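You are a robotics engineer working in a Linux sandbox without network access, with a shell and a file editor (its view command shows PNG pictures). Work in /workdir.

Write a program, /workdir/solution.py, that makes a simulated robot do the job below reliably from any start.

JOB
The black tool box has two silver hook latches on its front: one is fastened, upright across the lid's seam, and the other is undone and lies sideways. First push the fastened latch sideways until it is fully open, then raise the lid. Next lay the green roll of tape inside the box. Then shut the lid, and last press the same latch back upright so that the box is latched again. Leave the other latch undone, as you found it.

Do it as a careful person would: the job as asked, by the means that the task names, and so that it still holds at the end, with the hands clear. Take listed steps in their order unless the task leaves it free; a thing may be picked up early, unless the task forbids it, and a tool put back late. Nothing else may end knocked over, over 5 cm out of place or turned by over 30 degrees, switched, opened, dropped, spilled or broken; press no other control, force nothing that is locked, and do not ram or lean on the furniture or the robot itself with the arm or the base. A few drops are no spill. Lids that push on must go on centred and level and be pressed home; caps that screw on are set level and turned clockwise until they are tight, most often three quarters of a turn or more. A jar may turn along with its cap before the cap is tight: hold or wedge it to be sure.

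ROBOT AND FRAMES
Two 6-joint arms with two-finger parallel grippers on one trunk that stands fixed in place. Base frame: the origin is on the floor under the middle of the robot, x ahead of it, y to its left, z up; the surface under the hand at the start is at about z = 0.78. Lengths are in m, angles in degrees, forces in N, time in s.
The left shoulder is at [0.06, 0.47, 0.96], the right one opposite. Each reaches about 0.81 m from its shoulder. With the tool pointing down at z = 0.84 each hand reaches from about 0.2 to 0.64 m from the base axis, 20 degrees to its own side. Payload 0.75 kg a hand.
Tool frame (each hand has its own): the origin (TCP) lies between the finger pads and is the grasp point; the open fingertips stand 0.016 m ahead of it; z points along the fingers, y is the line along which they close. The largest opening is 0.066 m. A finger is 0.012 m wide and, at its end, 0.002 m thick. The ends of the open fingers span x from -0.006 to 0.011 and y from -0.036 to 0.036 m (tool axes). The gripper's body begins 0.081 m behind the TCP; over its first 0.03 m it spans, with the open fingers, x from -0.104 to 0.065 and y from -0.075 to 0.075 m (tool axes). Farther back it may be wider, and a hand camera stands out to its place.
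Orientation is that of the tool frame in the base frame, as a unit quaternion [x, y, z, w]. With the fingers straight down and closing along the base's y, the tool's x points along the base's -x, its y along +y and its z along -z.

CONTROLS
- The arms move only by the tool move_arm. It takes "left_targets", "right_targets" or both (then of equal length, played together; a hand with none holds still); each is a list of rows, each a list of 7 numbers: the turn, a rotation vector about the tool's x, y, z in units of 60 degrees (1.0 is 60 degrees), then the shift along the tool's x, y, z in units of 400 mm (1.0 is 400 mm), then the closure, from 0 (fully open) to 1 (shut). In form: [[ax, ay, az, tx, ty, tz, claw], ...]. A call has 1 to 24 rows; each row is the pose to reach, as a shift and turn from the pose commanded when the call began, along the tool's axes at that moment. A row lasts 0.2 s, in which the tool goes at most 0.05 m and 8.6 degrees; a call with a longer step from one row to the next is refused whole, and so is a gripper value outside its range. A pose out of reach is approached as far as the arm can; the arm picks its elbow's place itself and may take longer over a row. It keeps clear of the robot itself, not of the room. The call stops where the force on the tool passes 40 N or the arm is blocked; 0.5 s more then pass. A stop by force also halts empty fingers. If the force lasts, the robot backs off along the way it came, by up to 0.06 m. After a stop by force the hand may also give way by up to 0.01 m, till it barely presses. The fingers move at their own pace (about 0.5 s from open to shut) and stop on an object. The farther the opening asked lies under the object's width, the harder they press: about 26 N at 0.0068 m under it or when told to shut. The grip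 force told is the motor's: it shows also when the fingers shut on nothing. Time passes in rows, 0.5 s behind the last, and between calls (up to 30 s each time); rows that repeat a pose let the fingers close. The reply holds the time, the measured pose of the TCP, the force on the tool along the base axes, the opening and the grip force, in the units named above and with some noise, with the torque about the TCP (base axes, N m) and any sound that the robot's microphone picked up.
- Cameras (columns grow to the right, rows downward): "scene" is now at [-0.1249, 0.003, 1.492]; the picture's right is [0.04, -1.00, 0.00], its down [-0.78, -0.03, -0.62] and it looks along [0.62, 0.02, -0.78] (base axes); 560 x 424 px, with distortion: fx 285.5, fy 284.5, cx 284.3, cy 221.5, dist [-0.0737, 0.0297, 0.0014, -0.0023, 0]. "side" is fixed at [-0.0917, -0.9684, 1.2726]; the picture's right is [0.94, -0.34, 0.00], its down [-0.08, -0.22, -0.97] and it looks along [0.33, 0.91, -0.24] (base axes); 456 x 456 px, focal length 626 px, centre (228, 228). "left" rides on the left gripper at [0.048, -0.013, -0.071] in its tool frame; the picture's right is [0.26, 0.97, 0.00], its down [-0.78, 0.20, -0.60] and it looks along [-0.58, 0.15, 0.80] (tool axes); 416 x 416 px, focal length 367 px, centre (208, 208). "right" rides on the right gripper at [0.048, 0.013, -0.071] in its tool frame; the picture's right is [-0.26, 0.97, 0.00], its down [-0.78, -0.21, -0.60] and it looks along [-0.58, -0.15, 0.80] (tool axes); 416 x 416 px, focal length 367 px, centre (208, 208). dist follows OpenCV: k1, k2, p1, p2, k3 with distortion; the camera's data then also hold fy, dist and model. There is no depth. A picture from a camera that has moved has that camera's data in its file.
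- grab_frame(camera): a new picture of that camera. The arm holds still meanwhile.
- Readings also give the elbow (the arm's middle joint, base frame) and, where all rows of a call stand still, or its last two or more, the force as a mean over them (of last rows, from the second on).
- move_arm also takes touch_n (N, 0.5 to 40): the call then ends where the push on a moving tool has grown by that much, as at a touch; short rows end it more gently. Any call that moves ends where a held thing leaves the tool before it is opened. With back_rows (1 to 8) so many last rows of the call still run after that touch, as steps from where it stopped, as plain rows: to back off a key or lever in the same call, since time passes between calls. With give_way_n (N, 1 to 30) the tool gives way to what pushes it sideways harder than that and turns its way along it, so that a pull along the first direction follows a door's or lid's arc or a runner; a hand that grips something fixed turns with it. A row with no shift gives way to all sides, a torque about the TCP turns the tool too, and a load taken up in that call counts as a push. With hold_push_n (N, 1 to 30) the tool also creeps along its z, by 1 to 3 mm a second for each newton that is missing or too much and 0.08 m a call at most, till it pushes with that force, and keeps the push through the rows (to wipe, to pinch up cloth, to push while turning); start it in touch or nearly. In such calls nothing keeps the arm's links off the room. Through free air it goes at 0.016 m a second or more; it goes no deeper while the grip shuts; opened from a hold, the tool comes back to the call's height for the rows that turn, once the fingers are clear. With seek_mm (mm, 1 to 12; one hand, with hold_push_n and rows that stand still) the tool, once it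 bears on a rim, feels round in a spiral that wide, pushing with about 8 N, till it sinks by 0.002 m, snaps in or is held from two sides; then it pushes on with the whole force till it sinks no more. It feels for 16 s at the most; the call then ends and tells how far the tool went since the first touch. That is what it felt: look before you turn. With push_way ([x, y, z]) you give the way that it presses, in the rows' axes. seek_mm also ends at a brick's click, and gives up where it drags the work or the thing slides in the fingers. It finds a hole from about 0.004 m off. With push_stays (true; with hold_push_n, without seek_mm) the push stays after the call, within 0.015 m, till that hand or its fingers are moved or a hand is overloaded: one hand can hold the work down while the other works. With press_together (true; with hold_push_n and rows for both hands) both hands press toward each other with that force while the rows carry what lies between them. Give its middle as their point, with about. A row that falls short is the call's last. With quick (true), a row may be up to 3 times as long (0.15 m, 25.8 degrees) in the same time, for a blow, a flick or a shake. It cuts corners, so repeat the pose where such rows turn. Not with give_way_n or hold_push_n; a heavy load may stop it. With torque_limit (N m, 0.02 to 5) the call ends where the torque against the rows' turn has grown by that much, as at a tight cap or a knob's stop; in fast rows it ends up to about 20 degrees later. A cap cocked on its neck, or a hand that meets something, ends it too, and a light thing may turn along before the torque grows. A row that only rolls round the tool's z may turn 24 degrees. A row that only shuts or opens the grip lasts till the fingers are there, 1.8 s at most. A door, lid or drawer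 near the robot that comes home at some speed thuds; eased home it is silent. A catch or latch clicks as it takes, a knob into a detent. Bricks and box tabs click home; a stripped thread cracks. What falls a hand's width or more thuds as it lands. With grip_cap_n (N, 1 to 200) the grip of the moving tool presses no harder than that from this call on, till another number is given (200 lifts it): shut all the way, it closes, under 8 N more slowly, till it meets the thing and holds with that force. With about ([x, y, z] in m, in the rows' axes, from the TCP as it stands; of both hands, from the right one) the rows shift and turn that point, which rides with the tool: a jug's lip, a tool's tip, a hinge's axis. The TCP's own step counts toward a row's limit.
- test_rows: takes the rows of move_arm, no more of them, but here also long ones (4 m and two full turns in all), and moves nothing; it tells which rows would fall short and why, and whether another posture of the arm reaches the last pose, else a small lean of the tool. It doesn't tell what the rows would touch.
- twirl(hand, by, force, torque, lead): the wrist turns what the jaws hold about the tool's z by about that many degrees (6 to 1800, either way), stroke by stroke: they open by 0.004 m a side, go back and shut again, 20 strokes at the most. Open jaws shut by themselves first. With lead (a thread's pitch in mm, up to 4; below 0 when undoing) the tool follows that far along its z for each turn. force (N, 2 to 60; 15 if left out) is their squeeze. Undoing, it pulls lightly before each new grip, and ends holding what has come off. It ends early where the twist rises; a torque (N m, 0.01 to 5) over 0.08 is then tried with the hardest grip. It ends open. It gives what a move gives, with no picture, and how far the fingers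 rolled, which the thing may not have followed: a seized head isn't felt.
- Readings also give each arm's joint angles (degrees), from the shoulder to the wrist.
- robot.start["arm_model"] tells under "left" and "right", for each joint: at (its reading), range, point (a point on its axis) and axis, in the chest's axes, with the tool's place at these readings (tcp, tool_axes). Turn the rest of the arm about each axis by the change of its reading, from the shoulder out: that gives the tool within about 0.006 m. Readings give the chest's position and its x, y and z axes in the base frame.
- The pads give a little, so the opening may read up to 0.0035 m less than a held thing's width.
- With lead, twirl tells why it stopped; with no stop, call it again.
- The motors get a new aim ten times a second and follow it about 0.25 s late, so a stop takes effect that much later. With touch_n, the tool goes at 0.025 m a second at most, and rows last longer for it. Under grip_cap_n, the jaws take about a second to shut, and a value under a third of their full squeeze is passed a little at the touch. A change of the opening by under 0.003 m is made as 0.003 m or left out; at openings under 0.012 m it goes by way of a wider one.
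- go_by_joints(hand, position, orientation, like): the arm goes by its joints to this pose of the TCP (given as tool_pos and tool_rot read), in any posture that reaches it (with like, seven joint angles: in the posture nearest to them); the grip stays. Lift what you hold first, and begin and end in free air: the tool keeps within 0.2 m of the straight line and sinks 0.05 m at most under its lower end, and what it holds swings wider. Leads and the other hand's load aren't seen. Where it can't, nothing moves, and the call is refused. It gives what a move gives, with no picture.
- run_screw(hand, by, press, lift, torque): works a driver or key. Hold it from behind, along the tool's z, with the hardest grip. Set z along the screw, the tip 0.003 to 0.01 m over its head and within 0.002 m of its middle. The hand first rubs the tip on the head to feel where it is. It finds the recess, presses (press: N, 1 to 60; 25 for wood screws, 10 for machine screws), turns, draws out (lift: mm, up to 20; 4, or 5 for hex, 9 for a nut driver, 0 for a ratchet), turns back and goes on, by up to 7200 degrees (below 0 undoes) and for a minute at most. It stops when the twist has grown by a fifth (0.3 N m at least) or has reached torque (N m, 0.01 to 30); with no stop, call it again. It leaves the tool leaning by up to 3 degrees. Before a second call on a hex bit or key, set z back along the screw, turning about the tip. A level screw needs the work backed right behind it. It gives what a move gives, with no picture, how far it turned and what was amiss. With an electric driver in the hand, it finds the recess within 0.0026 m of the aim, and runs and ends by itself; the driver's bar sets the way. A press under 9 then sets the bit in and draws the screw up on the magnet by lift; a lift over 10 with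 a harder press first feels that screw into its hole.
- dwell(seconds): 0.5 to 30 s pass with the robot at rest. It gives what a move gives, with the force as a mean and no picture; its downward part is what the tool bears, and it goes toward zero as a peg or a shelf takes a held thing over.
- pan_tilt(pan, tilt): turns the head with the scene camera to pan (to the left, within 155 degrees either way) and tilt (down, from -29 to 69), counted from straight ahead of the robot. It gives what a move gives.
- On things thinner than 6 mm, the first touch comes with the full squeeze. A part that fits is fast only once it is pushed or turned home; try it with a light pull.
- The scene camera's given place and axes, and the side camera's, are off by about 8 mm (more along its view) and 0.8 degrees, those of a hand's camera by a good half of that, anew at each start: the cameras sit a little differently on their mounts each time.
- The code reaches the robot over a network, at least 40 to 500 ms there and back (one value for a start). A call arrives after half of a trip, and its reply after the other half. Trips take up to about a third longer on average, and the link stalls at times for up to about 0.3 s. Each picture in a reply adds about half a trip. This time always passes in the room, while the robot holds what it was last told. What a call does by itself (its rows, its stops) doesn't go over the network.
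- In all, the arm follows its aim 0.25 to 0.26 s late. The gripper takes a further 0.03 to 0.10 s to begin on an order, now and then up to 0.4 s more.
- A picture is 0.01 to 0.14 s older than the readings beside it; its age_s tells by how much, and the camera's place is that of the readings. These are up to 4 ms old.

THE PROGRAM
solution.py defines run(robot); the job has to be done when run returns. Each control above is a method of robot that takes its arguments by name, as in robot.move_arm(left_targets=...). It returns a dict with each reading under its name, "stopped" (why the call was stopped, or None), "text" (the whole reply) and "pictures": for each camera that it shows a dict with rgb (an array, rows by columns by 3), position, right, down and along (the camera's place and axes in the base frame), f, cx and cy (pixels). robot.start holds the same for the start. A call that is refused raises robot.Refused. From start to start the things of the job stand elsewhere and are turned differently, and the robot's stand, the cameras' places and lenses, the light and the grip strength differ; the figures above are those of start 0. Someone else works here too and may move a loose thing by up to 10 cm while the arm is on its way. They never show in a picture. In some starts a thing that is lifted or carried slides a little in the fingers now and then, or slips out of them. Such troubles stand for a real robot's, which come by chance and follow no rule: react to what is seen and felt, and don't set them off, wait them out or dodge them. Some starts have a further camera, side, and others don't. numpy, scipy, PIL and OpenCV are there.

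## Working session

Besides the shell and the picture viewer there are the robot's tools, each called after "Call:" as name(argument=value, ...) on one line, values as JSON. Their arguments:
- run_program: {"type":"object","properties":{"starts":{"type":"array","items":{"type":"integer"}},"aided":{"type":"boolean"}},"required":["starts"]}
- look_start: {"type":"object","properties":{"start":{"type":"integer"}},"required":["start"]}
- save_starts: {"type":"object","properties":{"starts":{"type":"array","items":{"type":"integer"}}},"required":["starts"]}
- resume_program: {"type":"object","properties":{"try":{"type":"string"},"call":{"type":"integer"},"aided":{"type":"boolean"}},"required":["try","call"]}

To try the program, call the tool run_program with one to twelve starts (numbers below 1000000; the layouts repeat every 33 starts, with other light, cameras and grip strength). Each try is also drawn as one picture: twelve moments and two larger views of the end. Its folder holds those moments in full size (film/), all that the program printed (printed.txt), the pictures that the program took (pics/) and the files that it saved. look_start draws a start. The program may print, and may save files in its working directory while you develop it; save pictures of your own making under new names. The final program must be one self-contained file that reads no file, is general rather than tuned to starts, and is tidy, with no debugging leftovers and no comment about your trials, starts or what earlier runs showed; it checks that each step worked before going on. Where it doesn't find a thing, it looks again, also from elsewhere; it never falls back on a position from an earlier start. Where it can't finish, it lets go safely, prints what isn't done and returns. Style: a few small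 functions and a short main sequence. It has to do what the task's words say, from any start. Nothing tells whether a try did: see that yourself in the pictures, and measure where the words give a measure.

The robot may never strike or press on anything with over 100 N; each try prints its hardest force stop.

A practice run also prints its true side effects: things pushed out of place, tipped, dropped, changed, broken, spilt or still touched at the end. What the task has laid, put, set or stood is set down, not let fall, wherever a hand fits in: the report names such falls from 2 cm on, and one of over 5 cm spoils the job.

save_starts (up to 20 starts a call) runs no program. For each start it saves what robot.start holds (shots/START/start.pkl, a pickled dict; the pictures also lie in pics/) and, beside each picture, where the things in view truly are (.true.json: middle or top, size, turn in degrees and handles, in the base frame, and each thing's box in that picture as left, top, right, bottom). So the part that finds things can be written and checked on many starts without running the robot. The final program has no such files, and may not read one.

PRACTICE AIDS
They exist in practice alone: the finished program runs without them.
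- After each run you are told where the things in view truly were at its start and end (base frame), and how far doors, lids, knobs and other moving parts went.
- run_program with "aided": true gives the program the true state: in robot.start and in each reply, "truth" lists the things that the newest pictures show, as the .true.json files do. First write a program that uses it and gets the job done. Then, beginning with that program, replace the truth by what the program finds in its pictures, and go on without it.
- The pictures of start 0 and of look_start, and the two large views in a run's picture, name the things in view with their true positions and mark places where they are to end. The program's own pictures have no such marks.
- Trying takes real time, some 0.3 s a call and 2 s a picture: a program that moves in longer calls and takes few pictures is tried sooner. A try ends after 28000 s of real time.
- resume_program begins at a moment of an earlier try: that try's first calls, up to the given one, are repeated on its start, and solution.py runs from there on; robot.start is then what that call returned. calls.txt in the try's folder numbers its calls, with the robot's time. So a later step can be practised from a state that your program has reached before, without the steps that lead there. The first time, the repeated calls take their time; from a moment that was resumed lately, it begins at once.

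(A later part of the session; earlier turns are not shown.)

View /workdir/v/a.png

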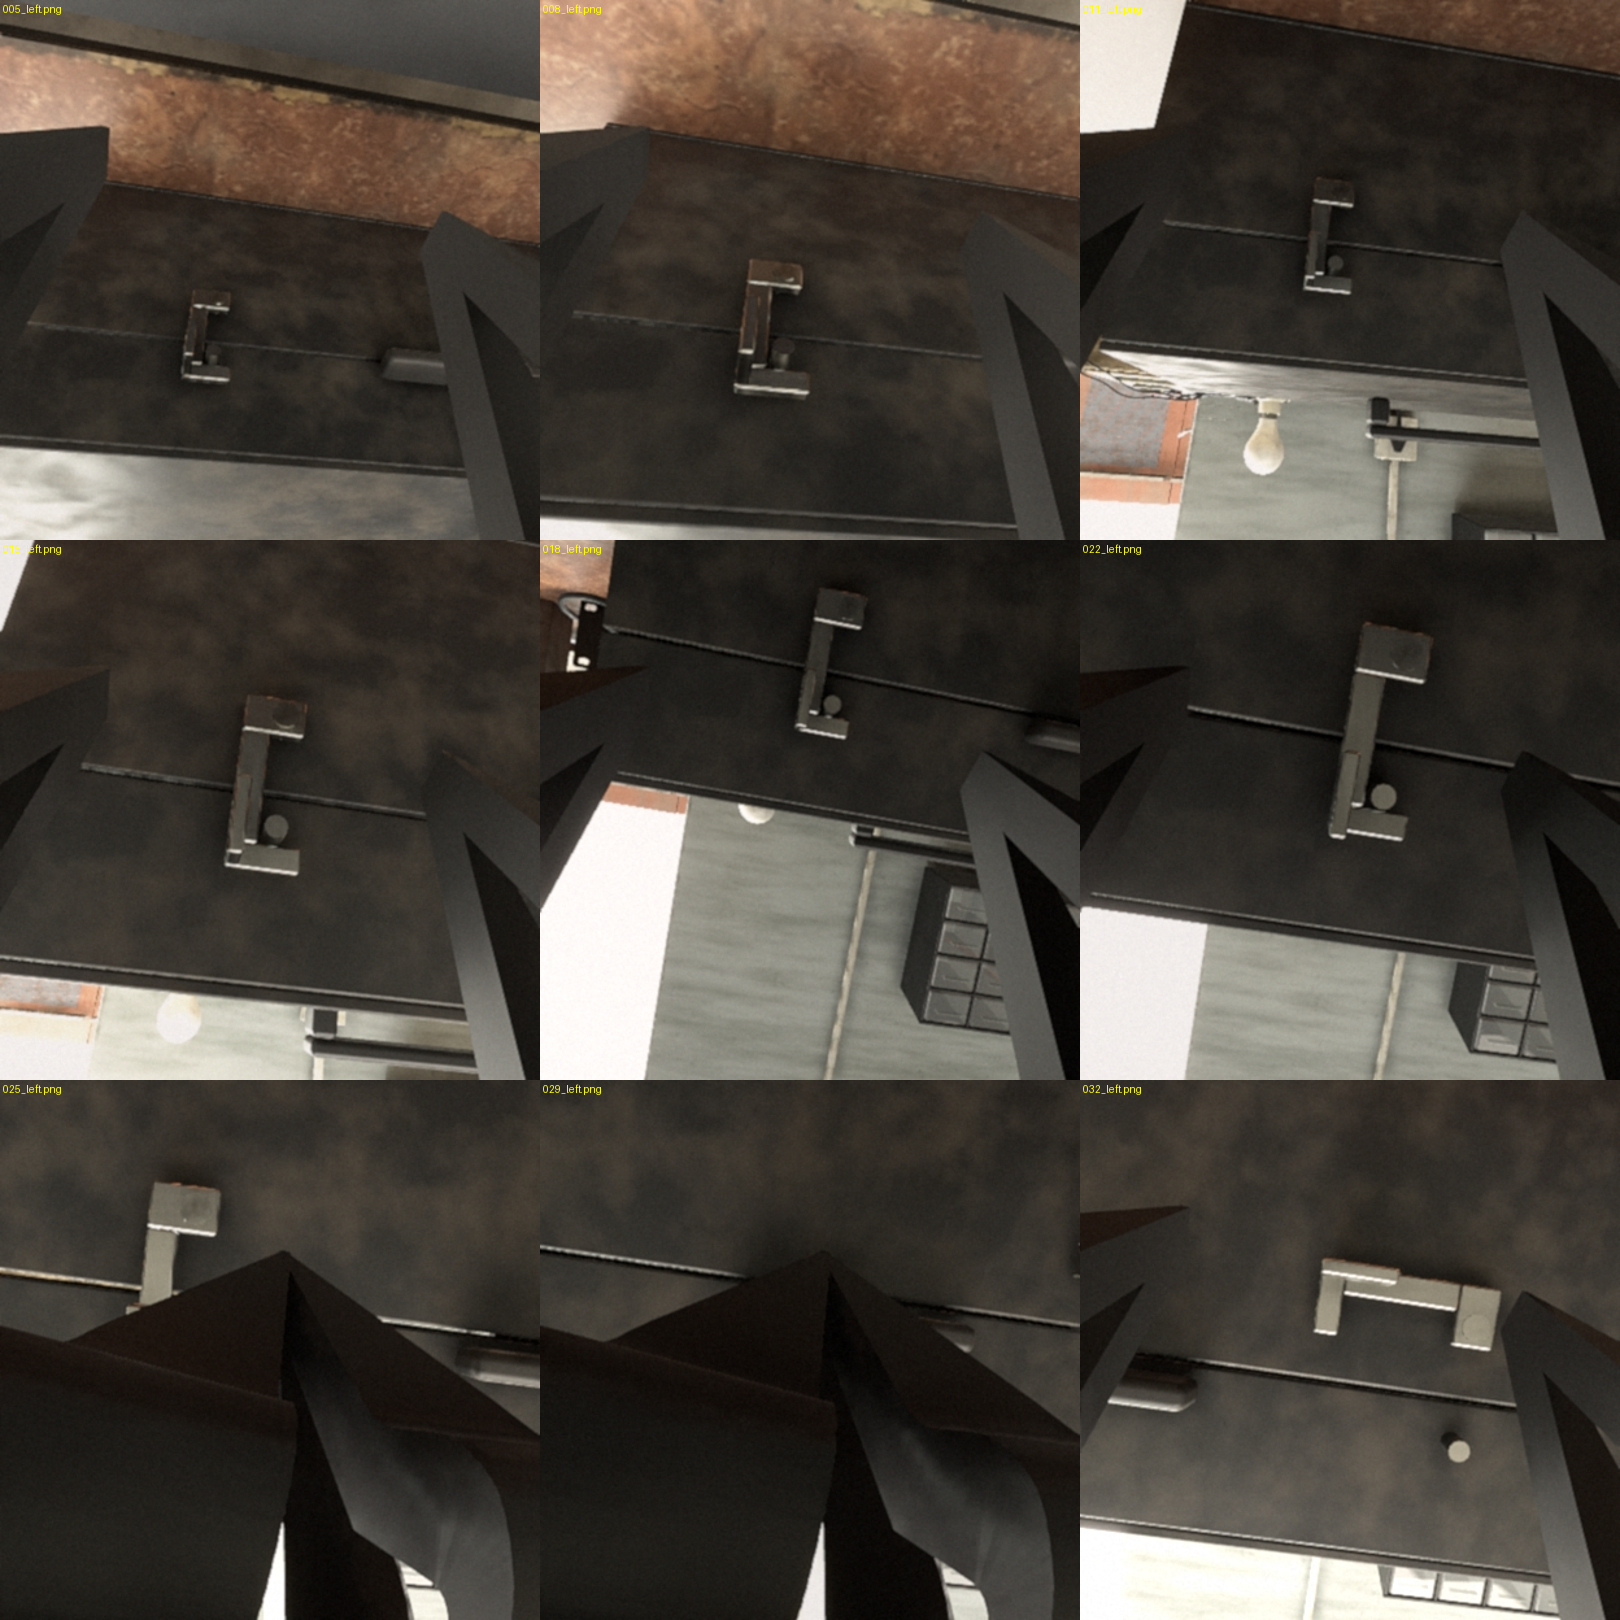

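View /workdir/v/b.png

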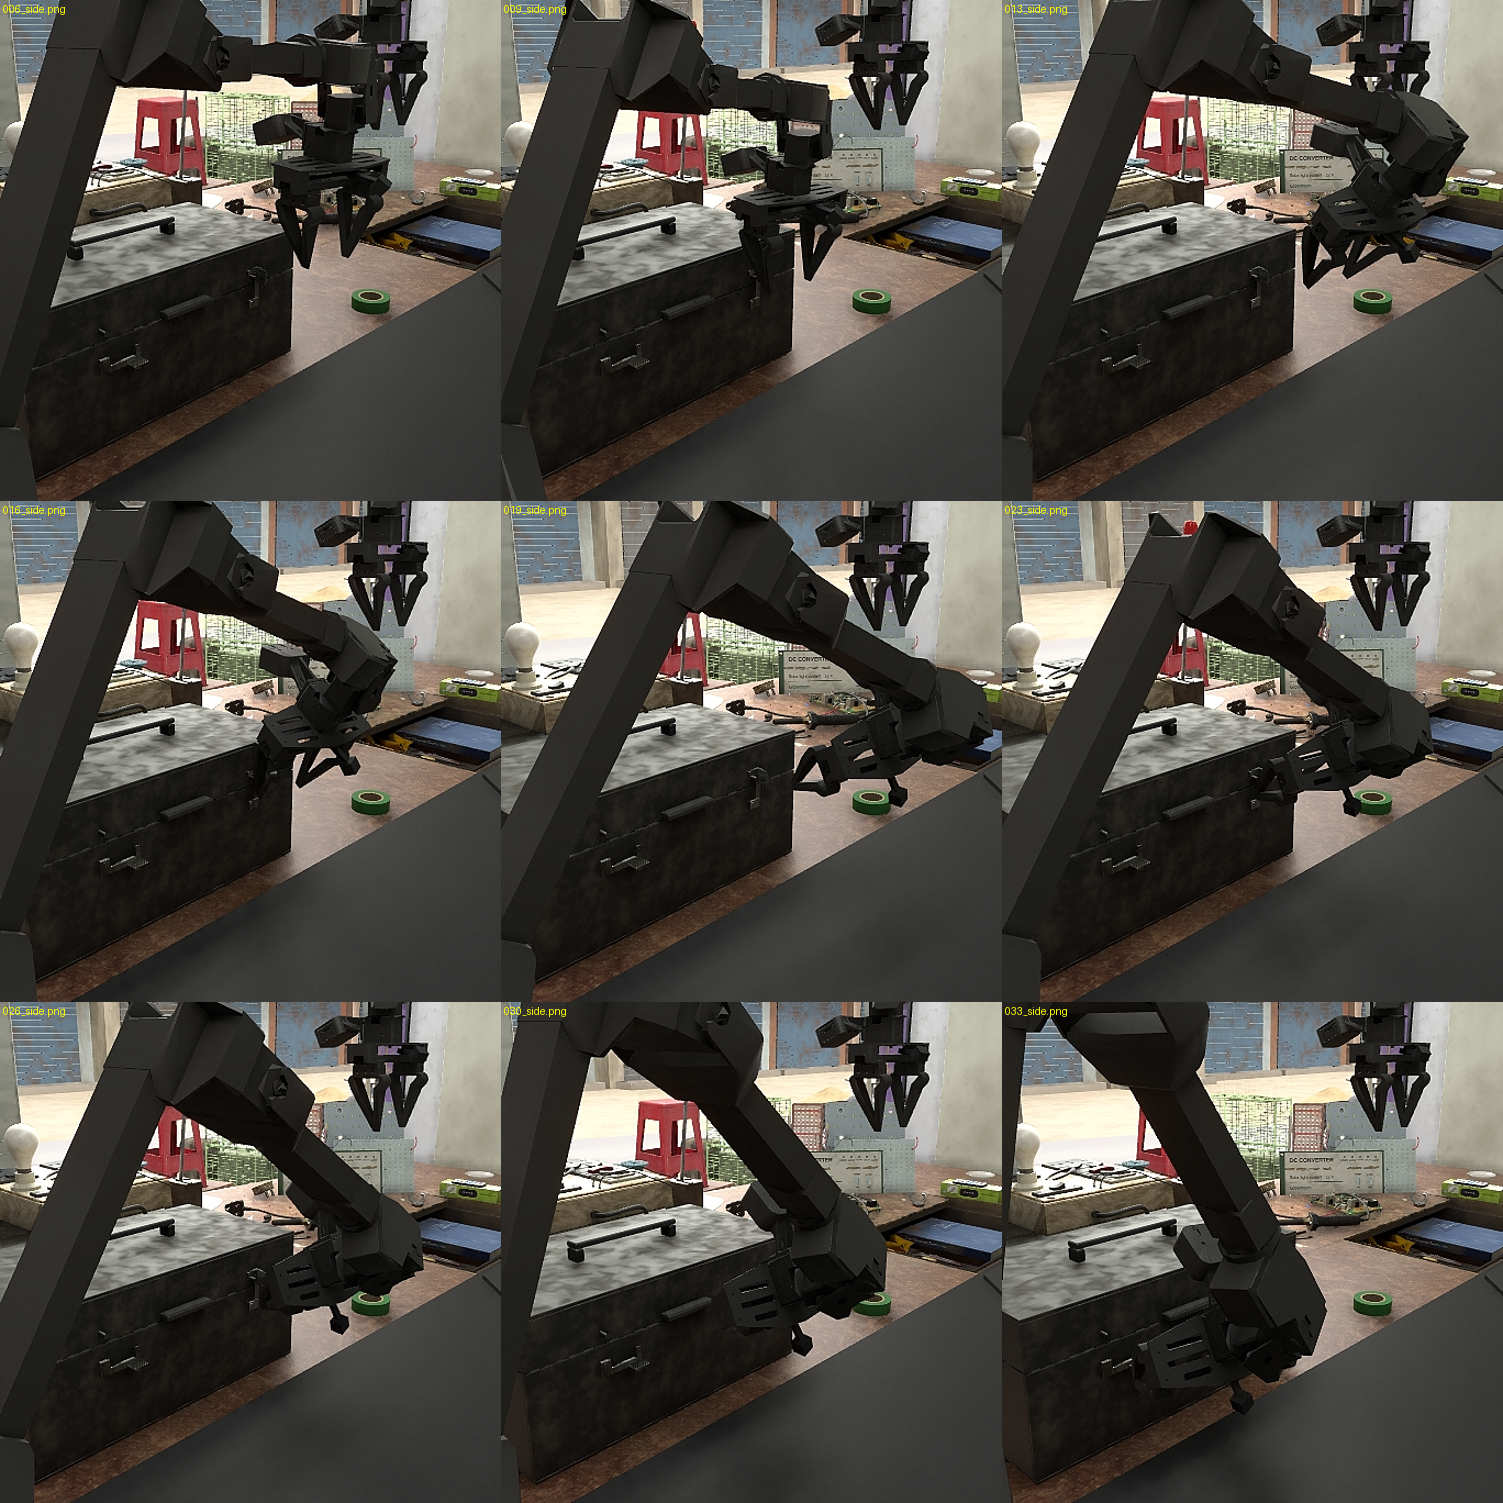

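```bash
cd /workdir; cat > zoom.py <<'E'
import cv2,numpy as np
def enh(im,g=0.55):
    return (255*(im/255.)**g).astype(np.uint8)
def zoom(f,box,k,g=0.6,grid=10):
    im=cv2.imread(f) if isinstance(f,str) else f
    x0,y0,x1,y1=box
    c=im[y0:y1,x0:x1].astype(float)
    lo,hi=np.percentile(c,0.5),np.percentile(c,99.5)
    c=(255*np.clip((c-lo)/(hi-lo),0,1)**g).astype(np.uint8)
    c=cv2.resize(c,None,fx=k,fy=k,interpolation=cv2.INTER_CUBIC)
    for x in range((x0+grid-1)//grid*grid,x1,grid):
        X=int((x-x0+.5)*k);cv2.line(c,(X,0),(X,8),(0,255,255));cv2.putText(c,str(x),(X-10,20),0,.35,(0,255,255))
        for y in range((y0+grid-1)//grid*grid,y1,grid): cv2.circle(c,(X,int((y-y0+.5)*k)),1,(0,0,255),-1)
    for y in range((y0+grid-1)//grid*grid,y1,grid):
        Y=int((y-y0+.5)*k);cv2.line(c,(0,Y),(8,Y),(0,255,255));cv2.putText(c,str(y),(10,Y+4),0,.35,(0,255,255))
    return c
def tile(ims,cols):
    h=max(i.shape[0] for i in ims);w=max(i.shape[1] for i in ims)
    M=np.zeros((h*((len(ims)+cols-1)//cols),w*cols,3),np.uint8)
    for k,i in enumerate(ims): M[k//cols*h:k//cols*h+i.shape[0],k%cols*w:k%cols*w+i.shape[1]]=i
    return M
E
python3 -c "
from zoom import *
p='runs/003_start1/pics/%03d_left.png'
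cv2.imwrite('v/a.png',tile([zoom(p%8,(130,180,230,320),5),zoom(p%15,(150,110,250,270),5),zoom(p%22,(180,55,290,240),4)],3))
cv2.imwrite('v/b.png',tile([zoom(p%32,(0,110,340,310),4),zoom('runs/003_start1/pics/006_side.png',(60,220,280,370),6)],1))
"
```

```text
(no output)
```

View /workdir/v/a.png

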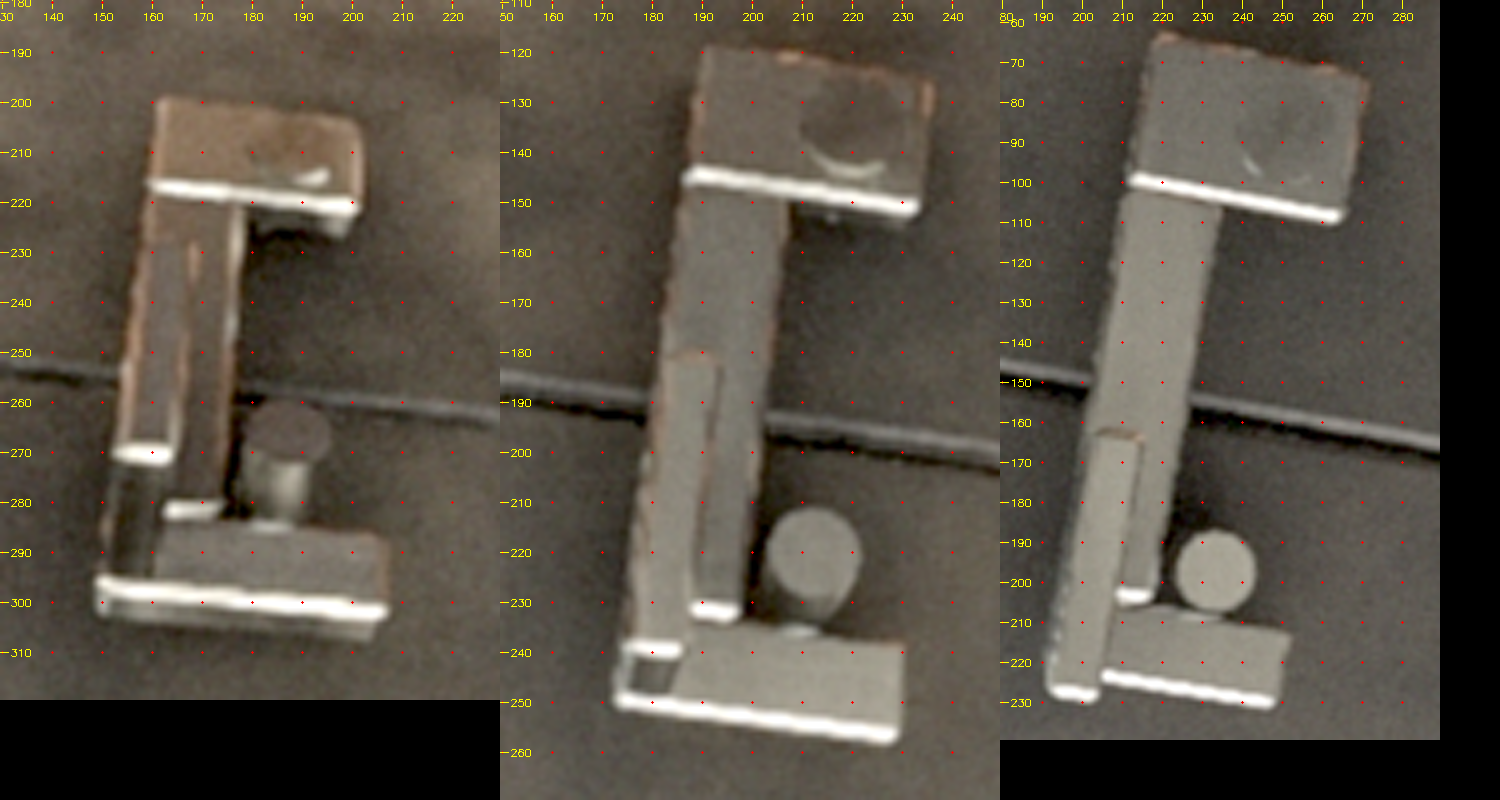

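View /workdir/v/b.png

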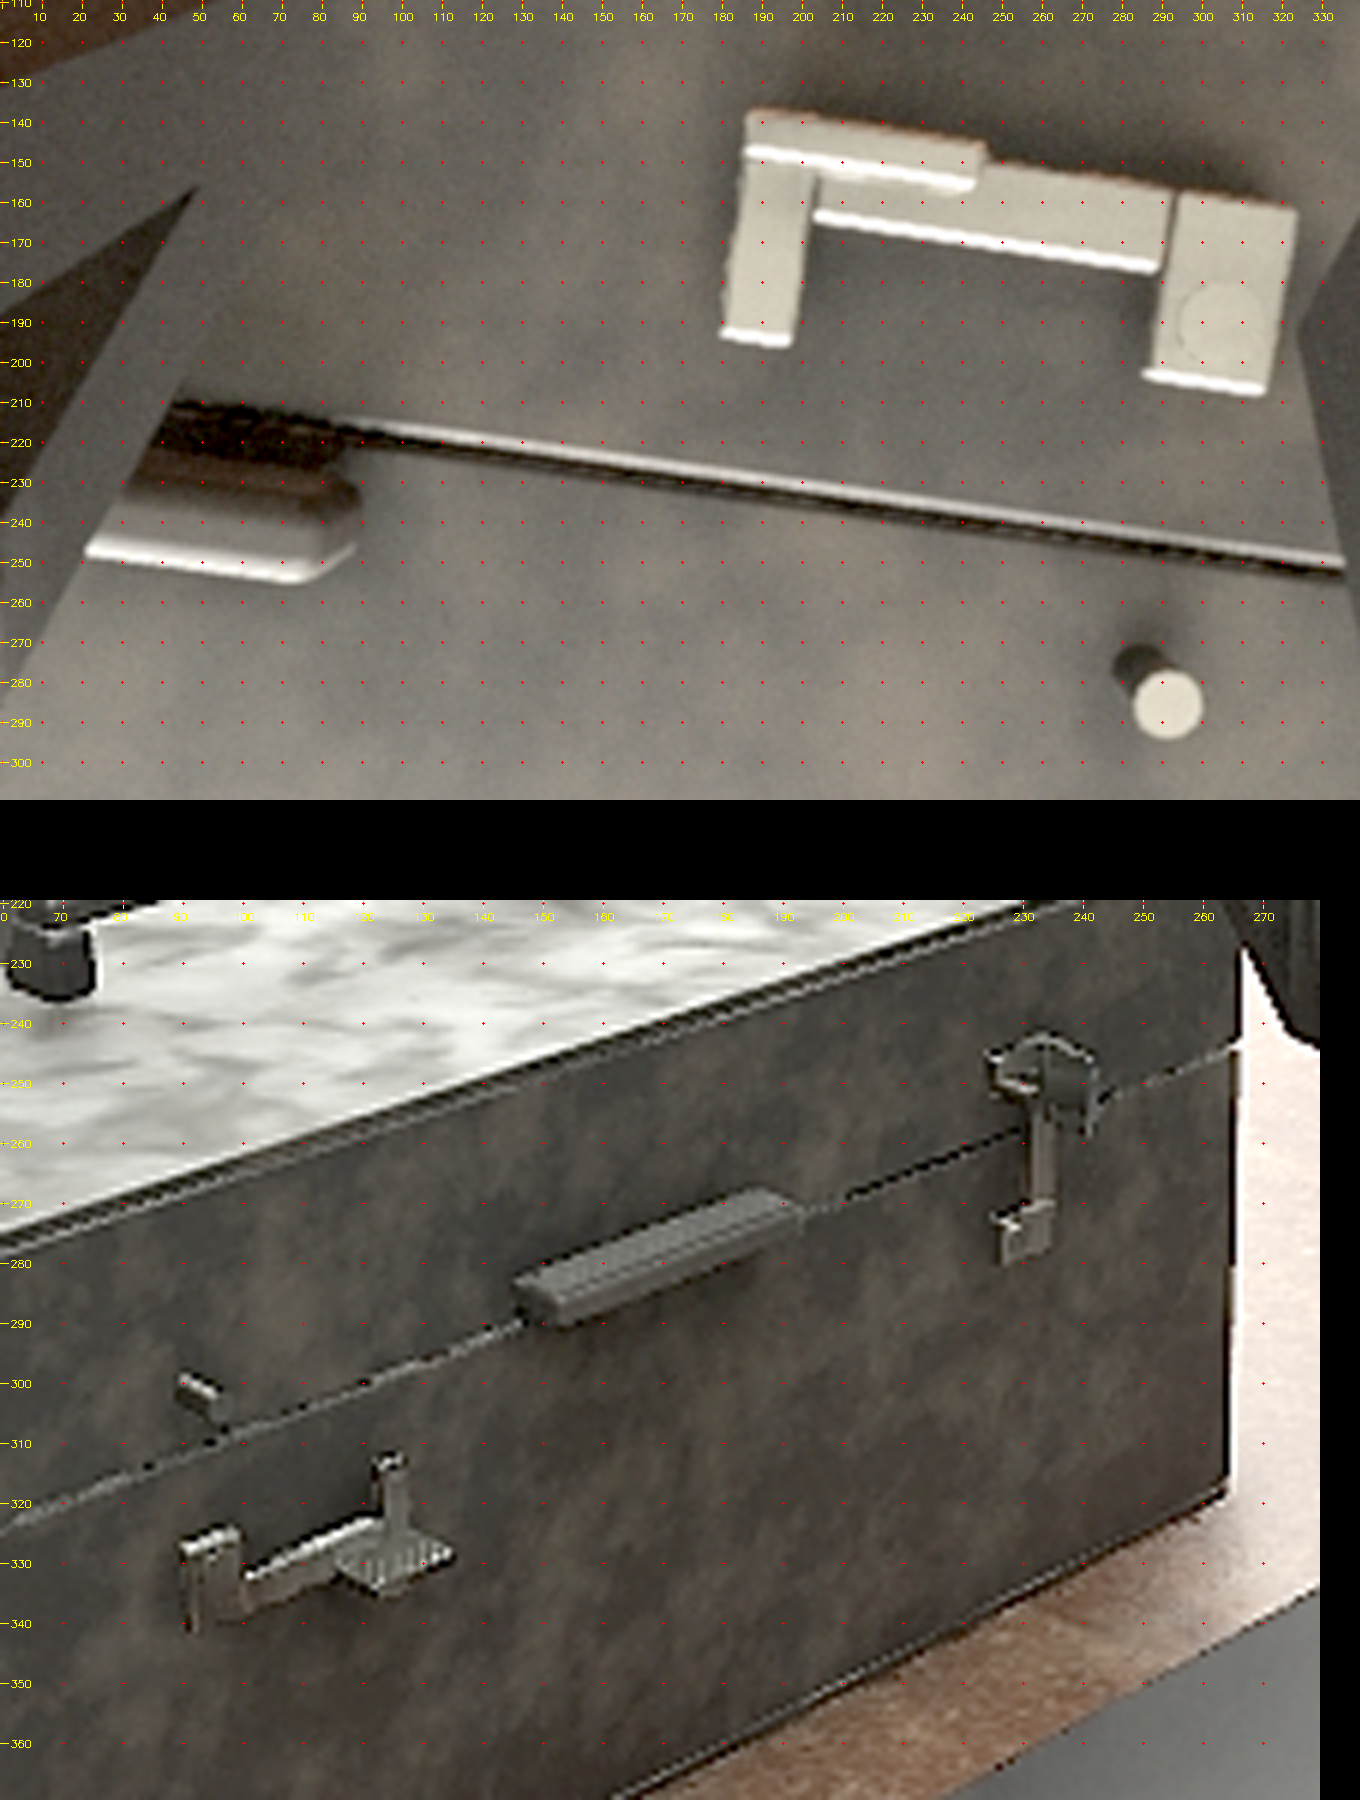

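```bash
cd /workdir; python3 -c "
from zoom import *
p='runs/003_start1/pics/%03d_left.png'
cv2.imwrite('v/a.png',tile([zoom(p%5,(0,100,416,400),3,0.5,20),zoom(p%11,(0,0,416,360),3,0.5,20)],1))
"
```

```text
(no output)
```

View /workdir/v/a.png

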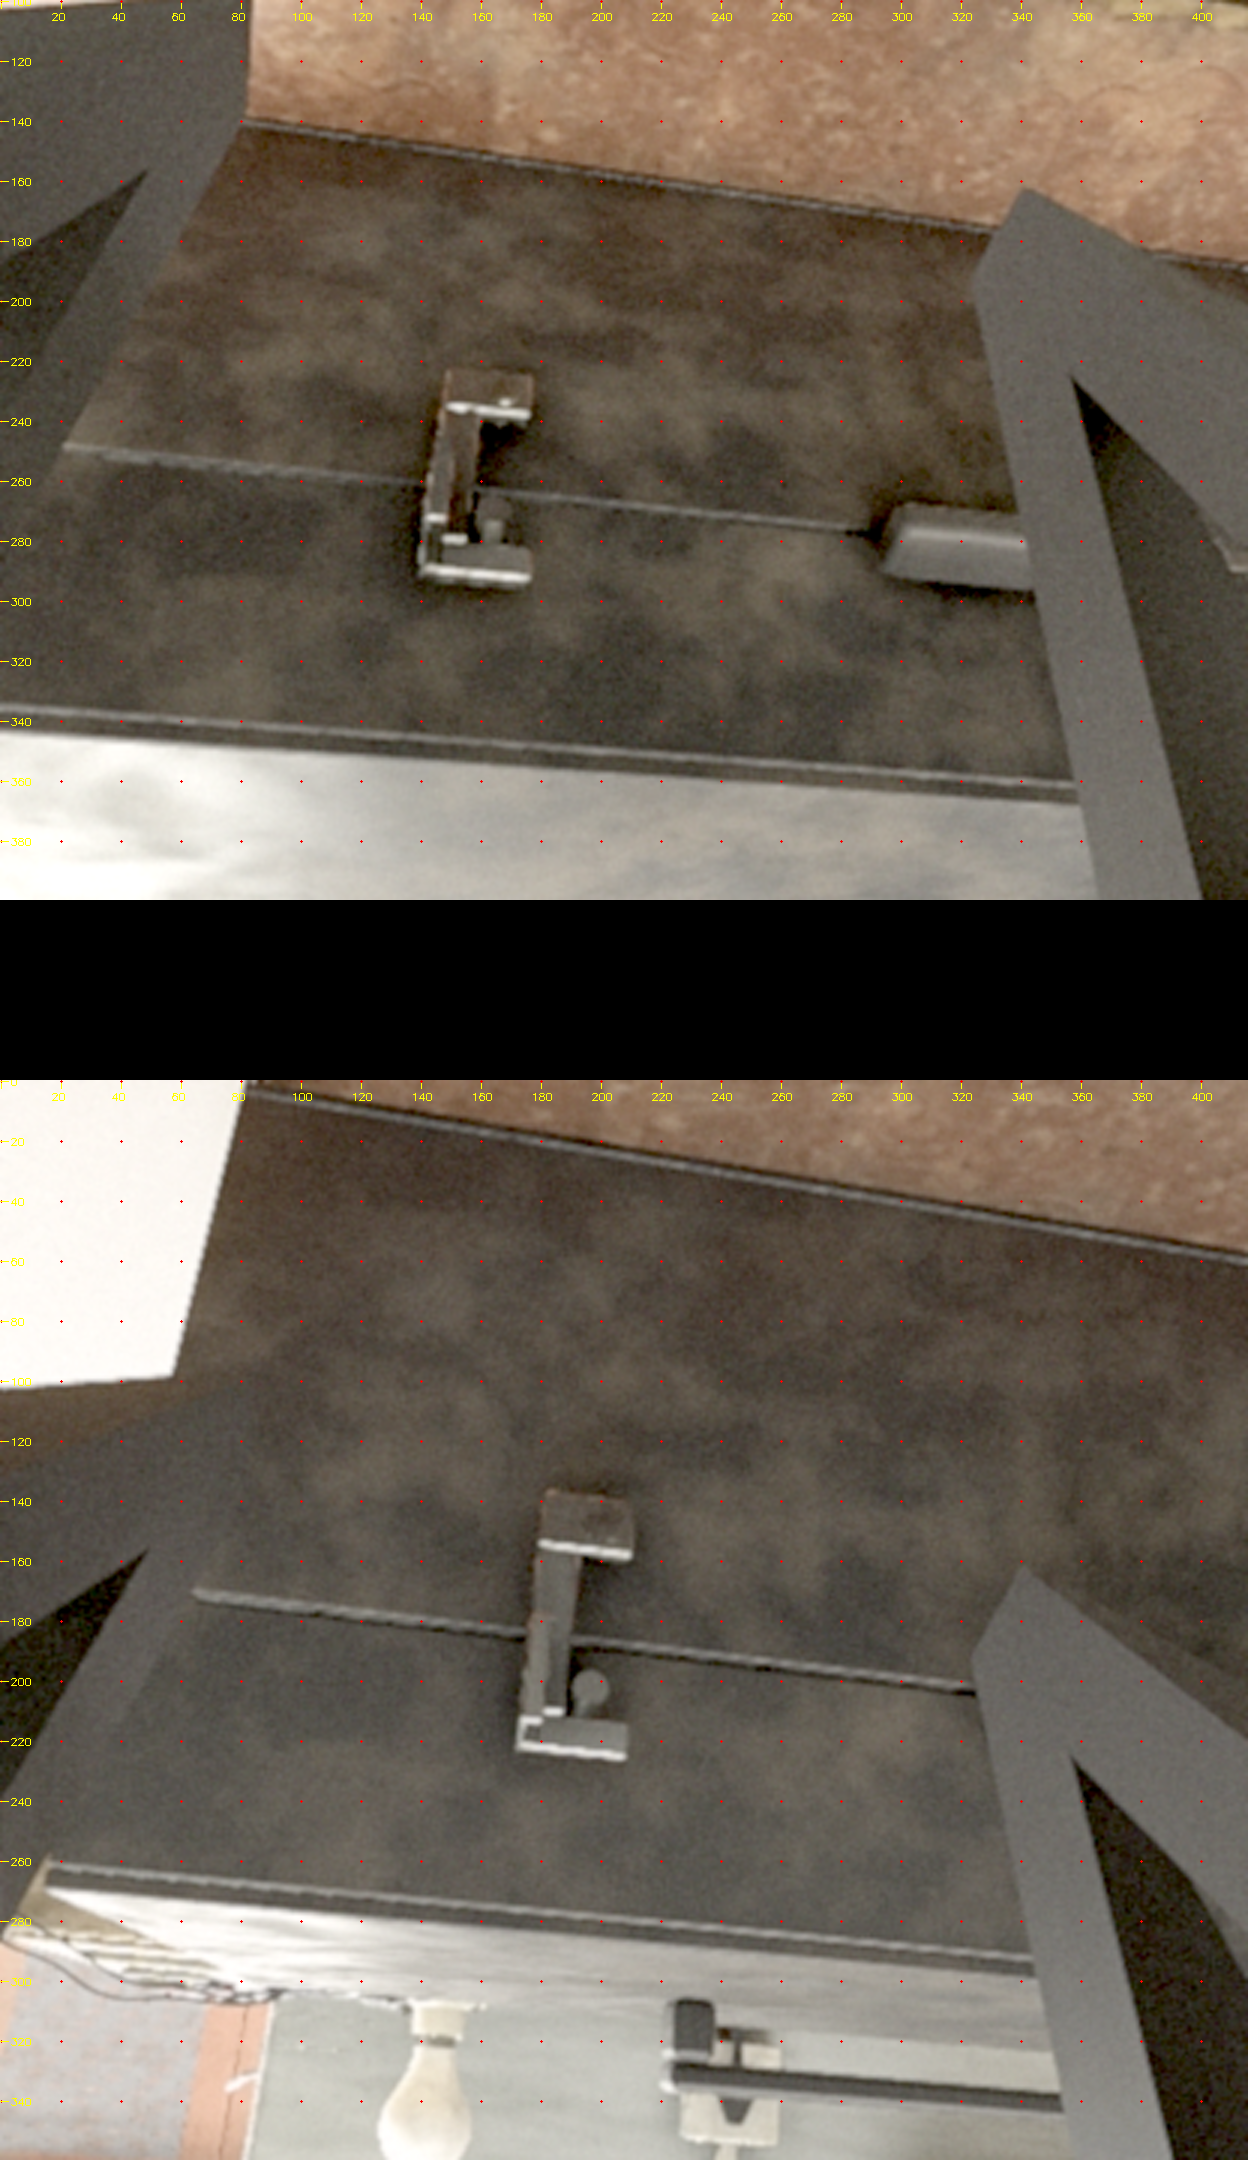

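```bash
cd /workdir; cat > ba.py <<'E'
import json,numpy as np
from scipy.optimize import least_squares
from scipy.spatial.transform import Rotation as Rot
np.set_printoptions(precision=1,suppress=True,linewidth=170)
C=np.array([0.39,0.1,0])
par=dict(xf=-.110,a0=-.012,a1=.005,b0=-.005,b1=.005,a2=.006,b2=.04,b3=.046,xt=-.125,at=-.0105,bt=.028,xp=-.116,bp=.036,ztop=.955,xl=-.118,yl=.035,zl=.914,xh=-.007,yh=.06,zh=.985)
K=list(par)
def pts(P):
    H=lambda x,a,b:np.array([x,-.112+a,.881+b]); G=lambda x,a,b:np.array([x,.112-b,.881+a])
    d={}
    for n,F in (('P',H),('Q',G)):
        d.update({n+'1':F(P['xf'],P['a0'],P['b0']),n+'2':F(P['xf'],P['a1'],P['b0']),n+'3':F(P['xf'],P['a1'],P['b1']),n+'4':F(P['xf'],P['a0'],P['b1']),
        n+'5':F(P['xf'],P['a2'],P['b3']),n+'6':F(P['xf'],P['a2'],P['b2']),n+'7':F(P['xt'],P['at'],P['b3']),n+'8':F(P['xt'],P['at'],P['bt']),n+'0':F(P['xf']-.0003,0,0)})
    d['P9']=H(P['xp'],0,P['bp']);d['Q9']=d['P9']+[0,.224,0]
    d['lipR']=np.array([P['xl'],-P['yl'],P['zl']]);d['lipL']=np.array([P['xl'],P['yl'],P['zl']])
    d['lipRb']=np.array([-.104,-P['yl'],P['zl']]);d['lipLb']=np.array([-.104,P['yl'],P['zl']])
    d['TR']=np.array([-.104,-.2,P['ztop']]);d['BR']=np.array([-.104,-.2,.78]);d['SR']=np.array([-.104,-.2,.903])
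    d['hR']=np.array([P['xh'],-P['yh'],P['zh']])
    return d
def lines(P): return dict(bot=([-.104,0,.78],[0,1,0]),seam=([-.104,0,.9028],[0,1,0]),top=([-.104,0,P['ztop']],[0,1,0]),end=([-.104,-.2,.85],[0,0,1]))
O={'005_left':dict(P1=(148,222.5),P2=(177.5,225),P3=(176.5,237.7),P4=(148,235),P5=(176.5,292.5),P6=(176.5,283),P7=(144.3,272),P9=(165,267.5),lipR=(300,276),lipRb=(294,291),bot=[(90,140),(320,175.5)],seam=[(30,249),(270,275.3)],top=[(10,343.5),(350,367)]),
'008_left':dict(P1=(161.5,199),P2=(202,203.5),P3=(201,221.5),P4=(159,217),P5=(207,302),P6=(207,286.5),P7=(158,270),P8=(164,228),P9=(187,266),P0=(188.5,210),BR=(52,94),seam=[(40,241.5),(330,273)]),
'011_left':dict(P1=(181.5,136),P2=(211,139),P3=(209.5,158),P4=(179,153.5),P5=(208.5,225),P6=(209,214.5),P7=(176.7,213),P9=(196,202),TR=(14,267),bot=[(120,6),(410,59)],seam=[(70,171),(320,202.5)],top=[(340,298)],end=[(79,5),(58,95)],hR=(221,335)),
'015_left':dict(P1=(190,118.5),P2=(236.5,125),P3=(233,151.5),P4=(186.5,144.5),P5=(229,257),P6=(230.5,238.5),P7=(180,239.3),P8=(188.5,180.5),P9=(212.3,220),P0=(219.5,134),seam=[(152,184.5),(248,197.5)]),
'022_left':dict(P1=(218,62.5),P2=(271.5,74),P3=(264.5,109),P4=(212,99),P5=(248,230.5),P6=(252,213),P7=(198,227.5),P8=(210,162.5),P9=(233.3,197),P0=(251,88),seam=[(182,146),(288,165)]),
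'032_left':dict(Q1=(323.5,162),Q2=(315.5,207),Q3=(285.5,202.5),Q4=(294,157),Q5=(180,193),Q6=(197.5,195),Q7=(186,142.5),Q8=(244.5,151),Q9=(291.3,285.5),Q0=(304.5,191),lipL=(76,254),lipLb=(88,246),seam=[(110,217),(330,249)]),
'006_side':dict(BR=(264.5,318),SR=(266,244),lipL=(152,286),lipLb=(145,282.5),lipR=(193,270),lipRb=(185.5,267),bot=[(170,366.5)],seam=[(62,323.5)],top=[(60,274),(220,220.5)],Q0=(94,330),P0=(228.5,275.5),Q9=(95,302.5),P7=(242,248))}
cams={k:json.load(open(f'runs/003_start1/pics/{k}.json')) for k in O}
def res(x):
    P=dict(zip(K,x[:len(K)]));d=pts(P);Ls=lines(P);r=[]
    for i,(k,o) in enumerate(O.items()):
        c=cams[k];e=x[len(K)+6*i:][:6]
        R=Rot.from_rotvec(e[:3]).as_matrix()@np.array([c['right'],c['down'],c['along']]).T;p=np.array(c['position'])+e[3:]
        def pr(X):
            v=R.T@(X+C-p);return v[:2]/v[2]*c['f']+[c['cx']-.5,c['cy']-.5]
        for n,uv in o.items():
            if n in d: r+=list(pr(d[n])-uv)
            else:
                a=pr(np.array(Ls[n][0])-.1*np.array(Ls[n][1])*(n!='end'));b=pr(np.array(Ls[n][0])+(-.09 if n!='end' else .01)*np.array(Ls[n][1]));t=(b-a)/np.linalg.norm(b-a)
                r+=[t[0]*(u[1]-a[1])-t[1]*(u[0]-a[0]) for u in uv]
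        r+=list(e[:3]/0.07)+list(e[3:]/0.01)
    r+=[(P['xh']+.007)/.001]
    return np.array(r)
s=least_squares(res,np.r_[list(par.values()),np.zeros(6*len(O))],loss='soft_l1',x_scale=1e-3)
print({k:round(float(v)*1000,1) for k,v in zip(K,s.x)},np.sqrt(np.mean(s.fun**2)))
for i,k in enumerate(O):
    e=s.x[len(K)+6*i:][:6];c=cams[k]
    Rc=np.array([c['right'],c['down'],c['along']]).T
    Rtc=np.array([[.26,.97,0],[-.78,.2,-.6],[-.58,.15,.8]]).T;Rt=Rc@Rtc.T;off=Rt@np.array([-.048,.013,.071])
    print(k,np.degrees(e[:3]),e[3:]*1000,'tcp err',(e[3:]+Rot.from_rotvec(e[:3]).apply(off)-off)*1000,'rot in tool',np.degrees(Rt.T@e[:3]))
E
python3 ba.py
```

```text
{'xf': -109.9, 'a0': -11.9, 'a1': 5.8, 'b0': -5.8, 'b1': 5.9, 'a2': 7.8, 'b2': 40.0, 'b3': 46.3, 'xt': -124.0, 'at': -10.0, 'bt': 26.9, 'xp': -115.2, 'bp': 35.8, 'ztop': 959.5, 'xl': -119.1, 'yl': 33.3, 'zl': 914.7, 'xh': -7.0, 'yh': 73.8, 'zh': 983.4} 0.6180125045863768
005_left [ 2.1 -3.  -4.1] [ 3.8  0.  -4.9] tcp err [ 8.3 -0.9 -1.8] rot in tool [-2.1 -3.   4.1]
008_left [ 2.2 -3.2 -4.9] [ 2.4  2.6 -6.8] tcp err [ 7.3  0.9 -3.4] rot in tool [-2.2 -3.2  5. ]
011_left [ 2.7 -3.9 -3.5] [ 2.5 -2.1 -0.5] tcp err [ 5.6 -5.4  5.5] rot in tool [-0.6 -4.   4.3]
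015_left [ 3.  -3.4 -4.6] [ 4.3  0.5 -0.8] tcp err [ 7.1 -4.1  4.4] rot in tool [-0.2 -3.3  5.5]
022_left [ 3.  -2.5 -3.7] [ 2.8 -3.6  6.4] tcp err [ 3.4 -9.2 10.7] rot in tool [ 1.3 -2.4  4.6]
032_left [ 3.1 -3.6 -4.6] [ 4.9 -8.2  1.9] tcp err [  5.6 -15.3   7.8] rot in tool [ 2.  -3.7  5.2]
006_side [0.3 1.1 0.6] [ 1.3 -4.6  2.1] tcp err [ 1.4 -3.9  0.7] rot in tool [ 0.5 -1.1 -0.4]
```

```bash
cd /workdir; python3 -c "
from zoom import *
import pickle
ims=[enh(cv2.imread(f'shots/{s}/pics/000_{c}.png'),.6) for c in ('left','right') for s in range(2,10)]
cv2.imwrite('v/a.png',tile(ims,4))
print([pickle.load(open(f'shots/{s}/start.pkl','rb'))['pictures']['left']['f'] for s in range(20)])
print([pickle.load(open(f'shots/{s}/start.pkl','rb'))['pictures']['scene']['f'] for s in range(20)])
"
```

```text
[366.6, 366.6, 366.6, 366.6, 366.6, 366.6, 366.6, 366.6, 366.6, 366.6, 366.6, 366.6, 366.6, 366.6, 366.6, 366.6, 366.6, 366.6, 366.6, 366.6]
[285.5, 237.0, 258.9, 234.1, 281.9, 237.5, 305.8, 241.4, 250.6, 255.4, 250.4, 249.5, 270.3, 243.9, 244.4, 269.8, 269.0, 289.1, 238.9, 234.1]
```

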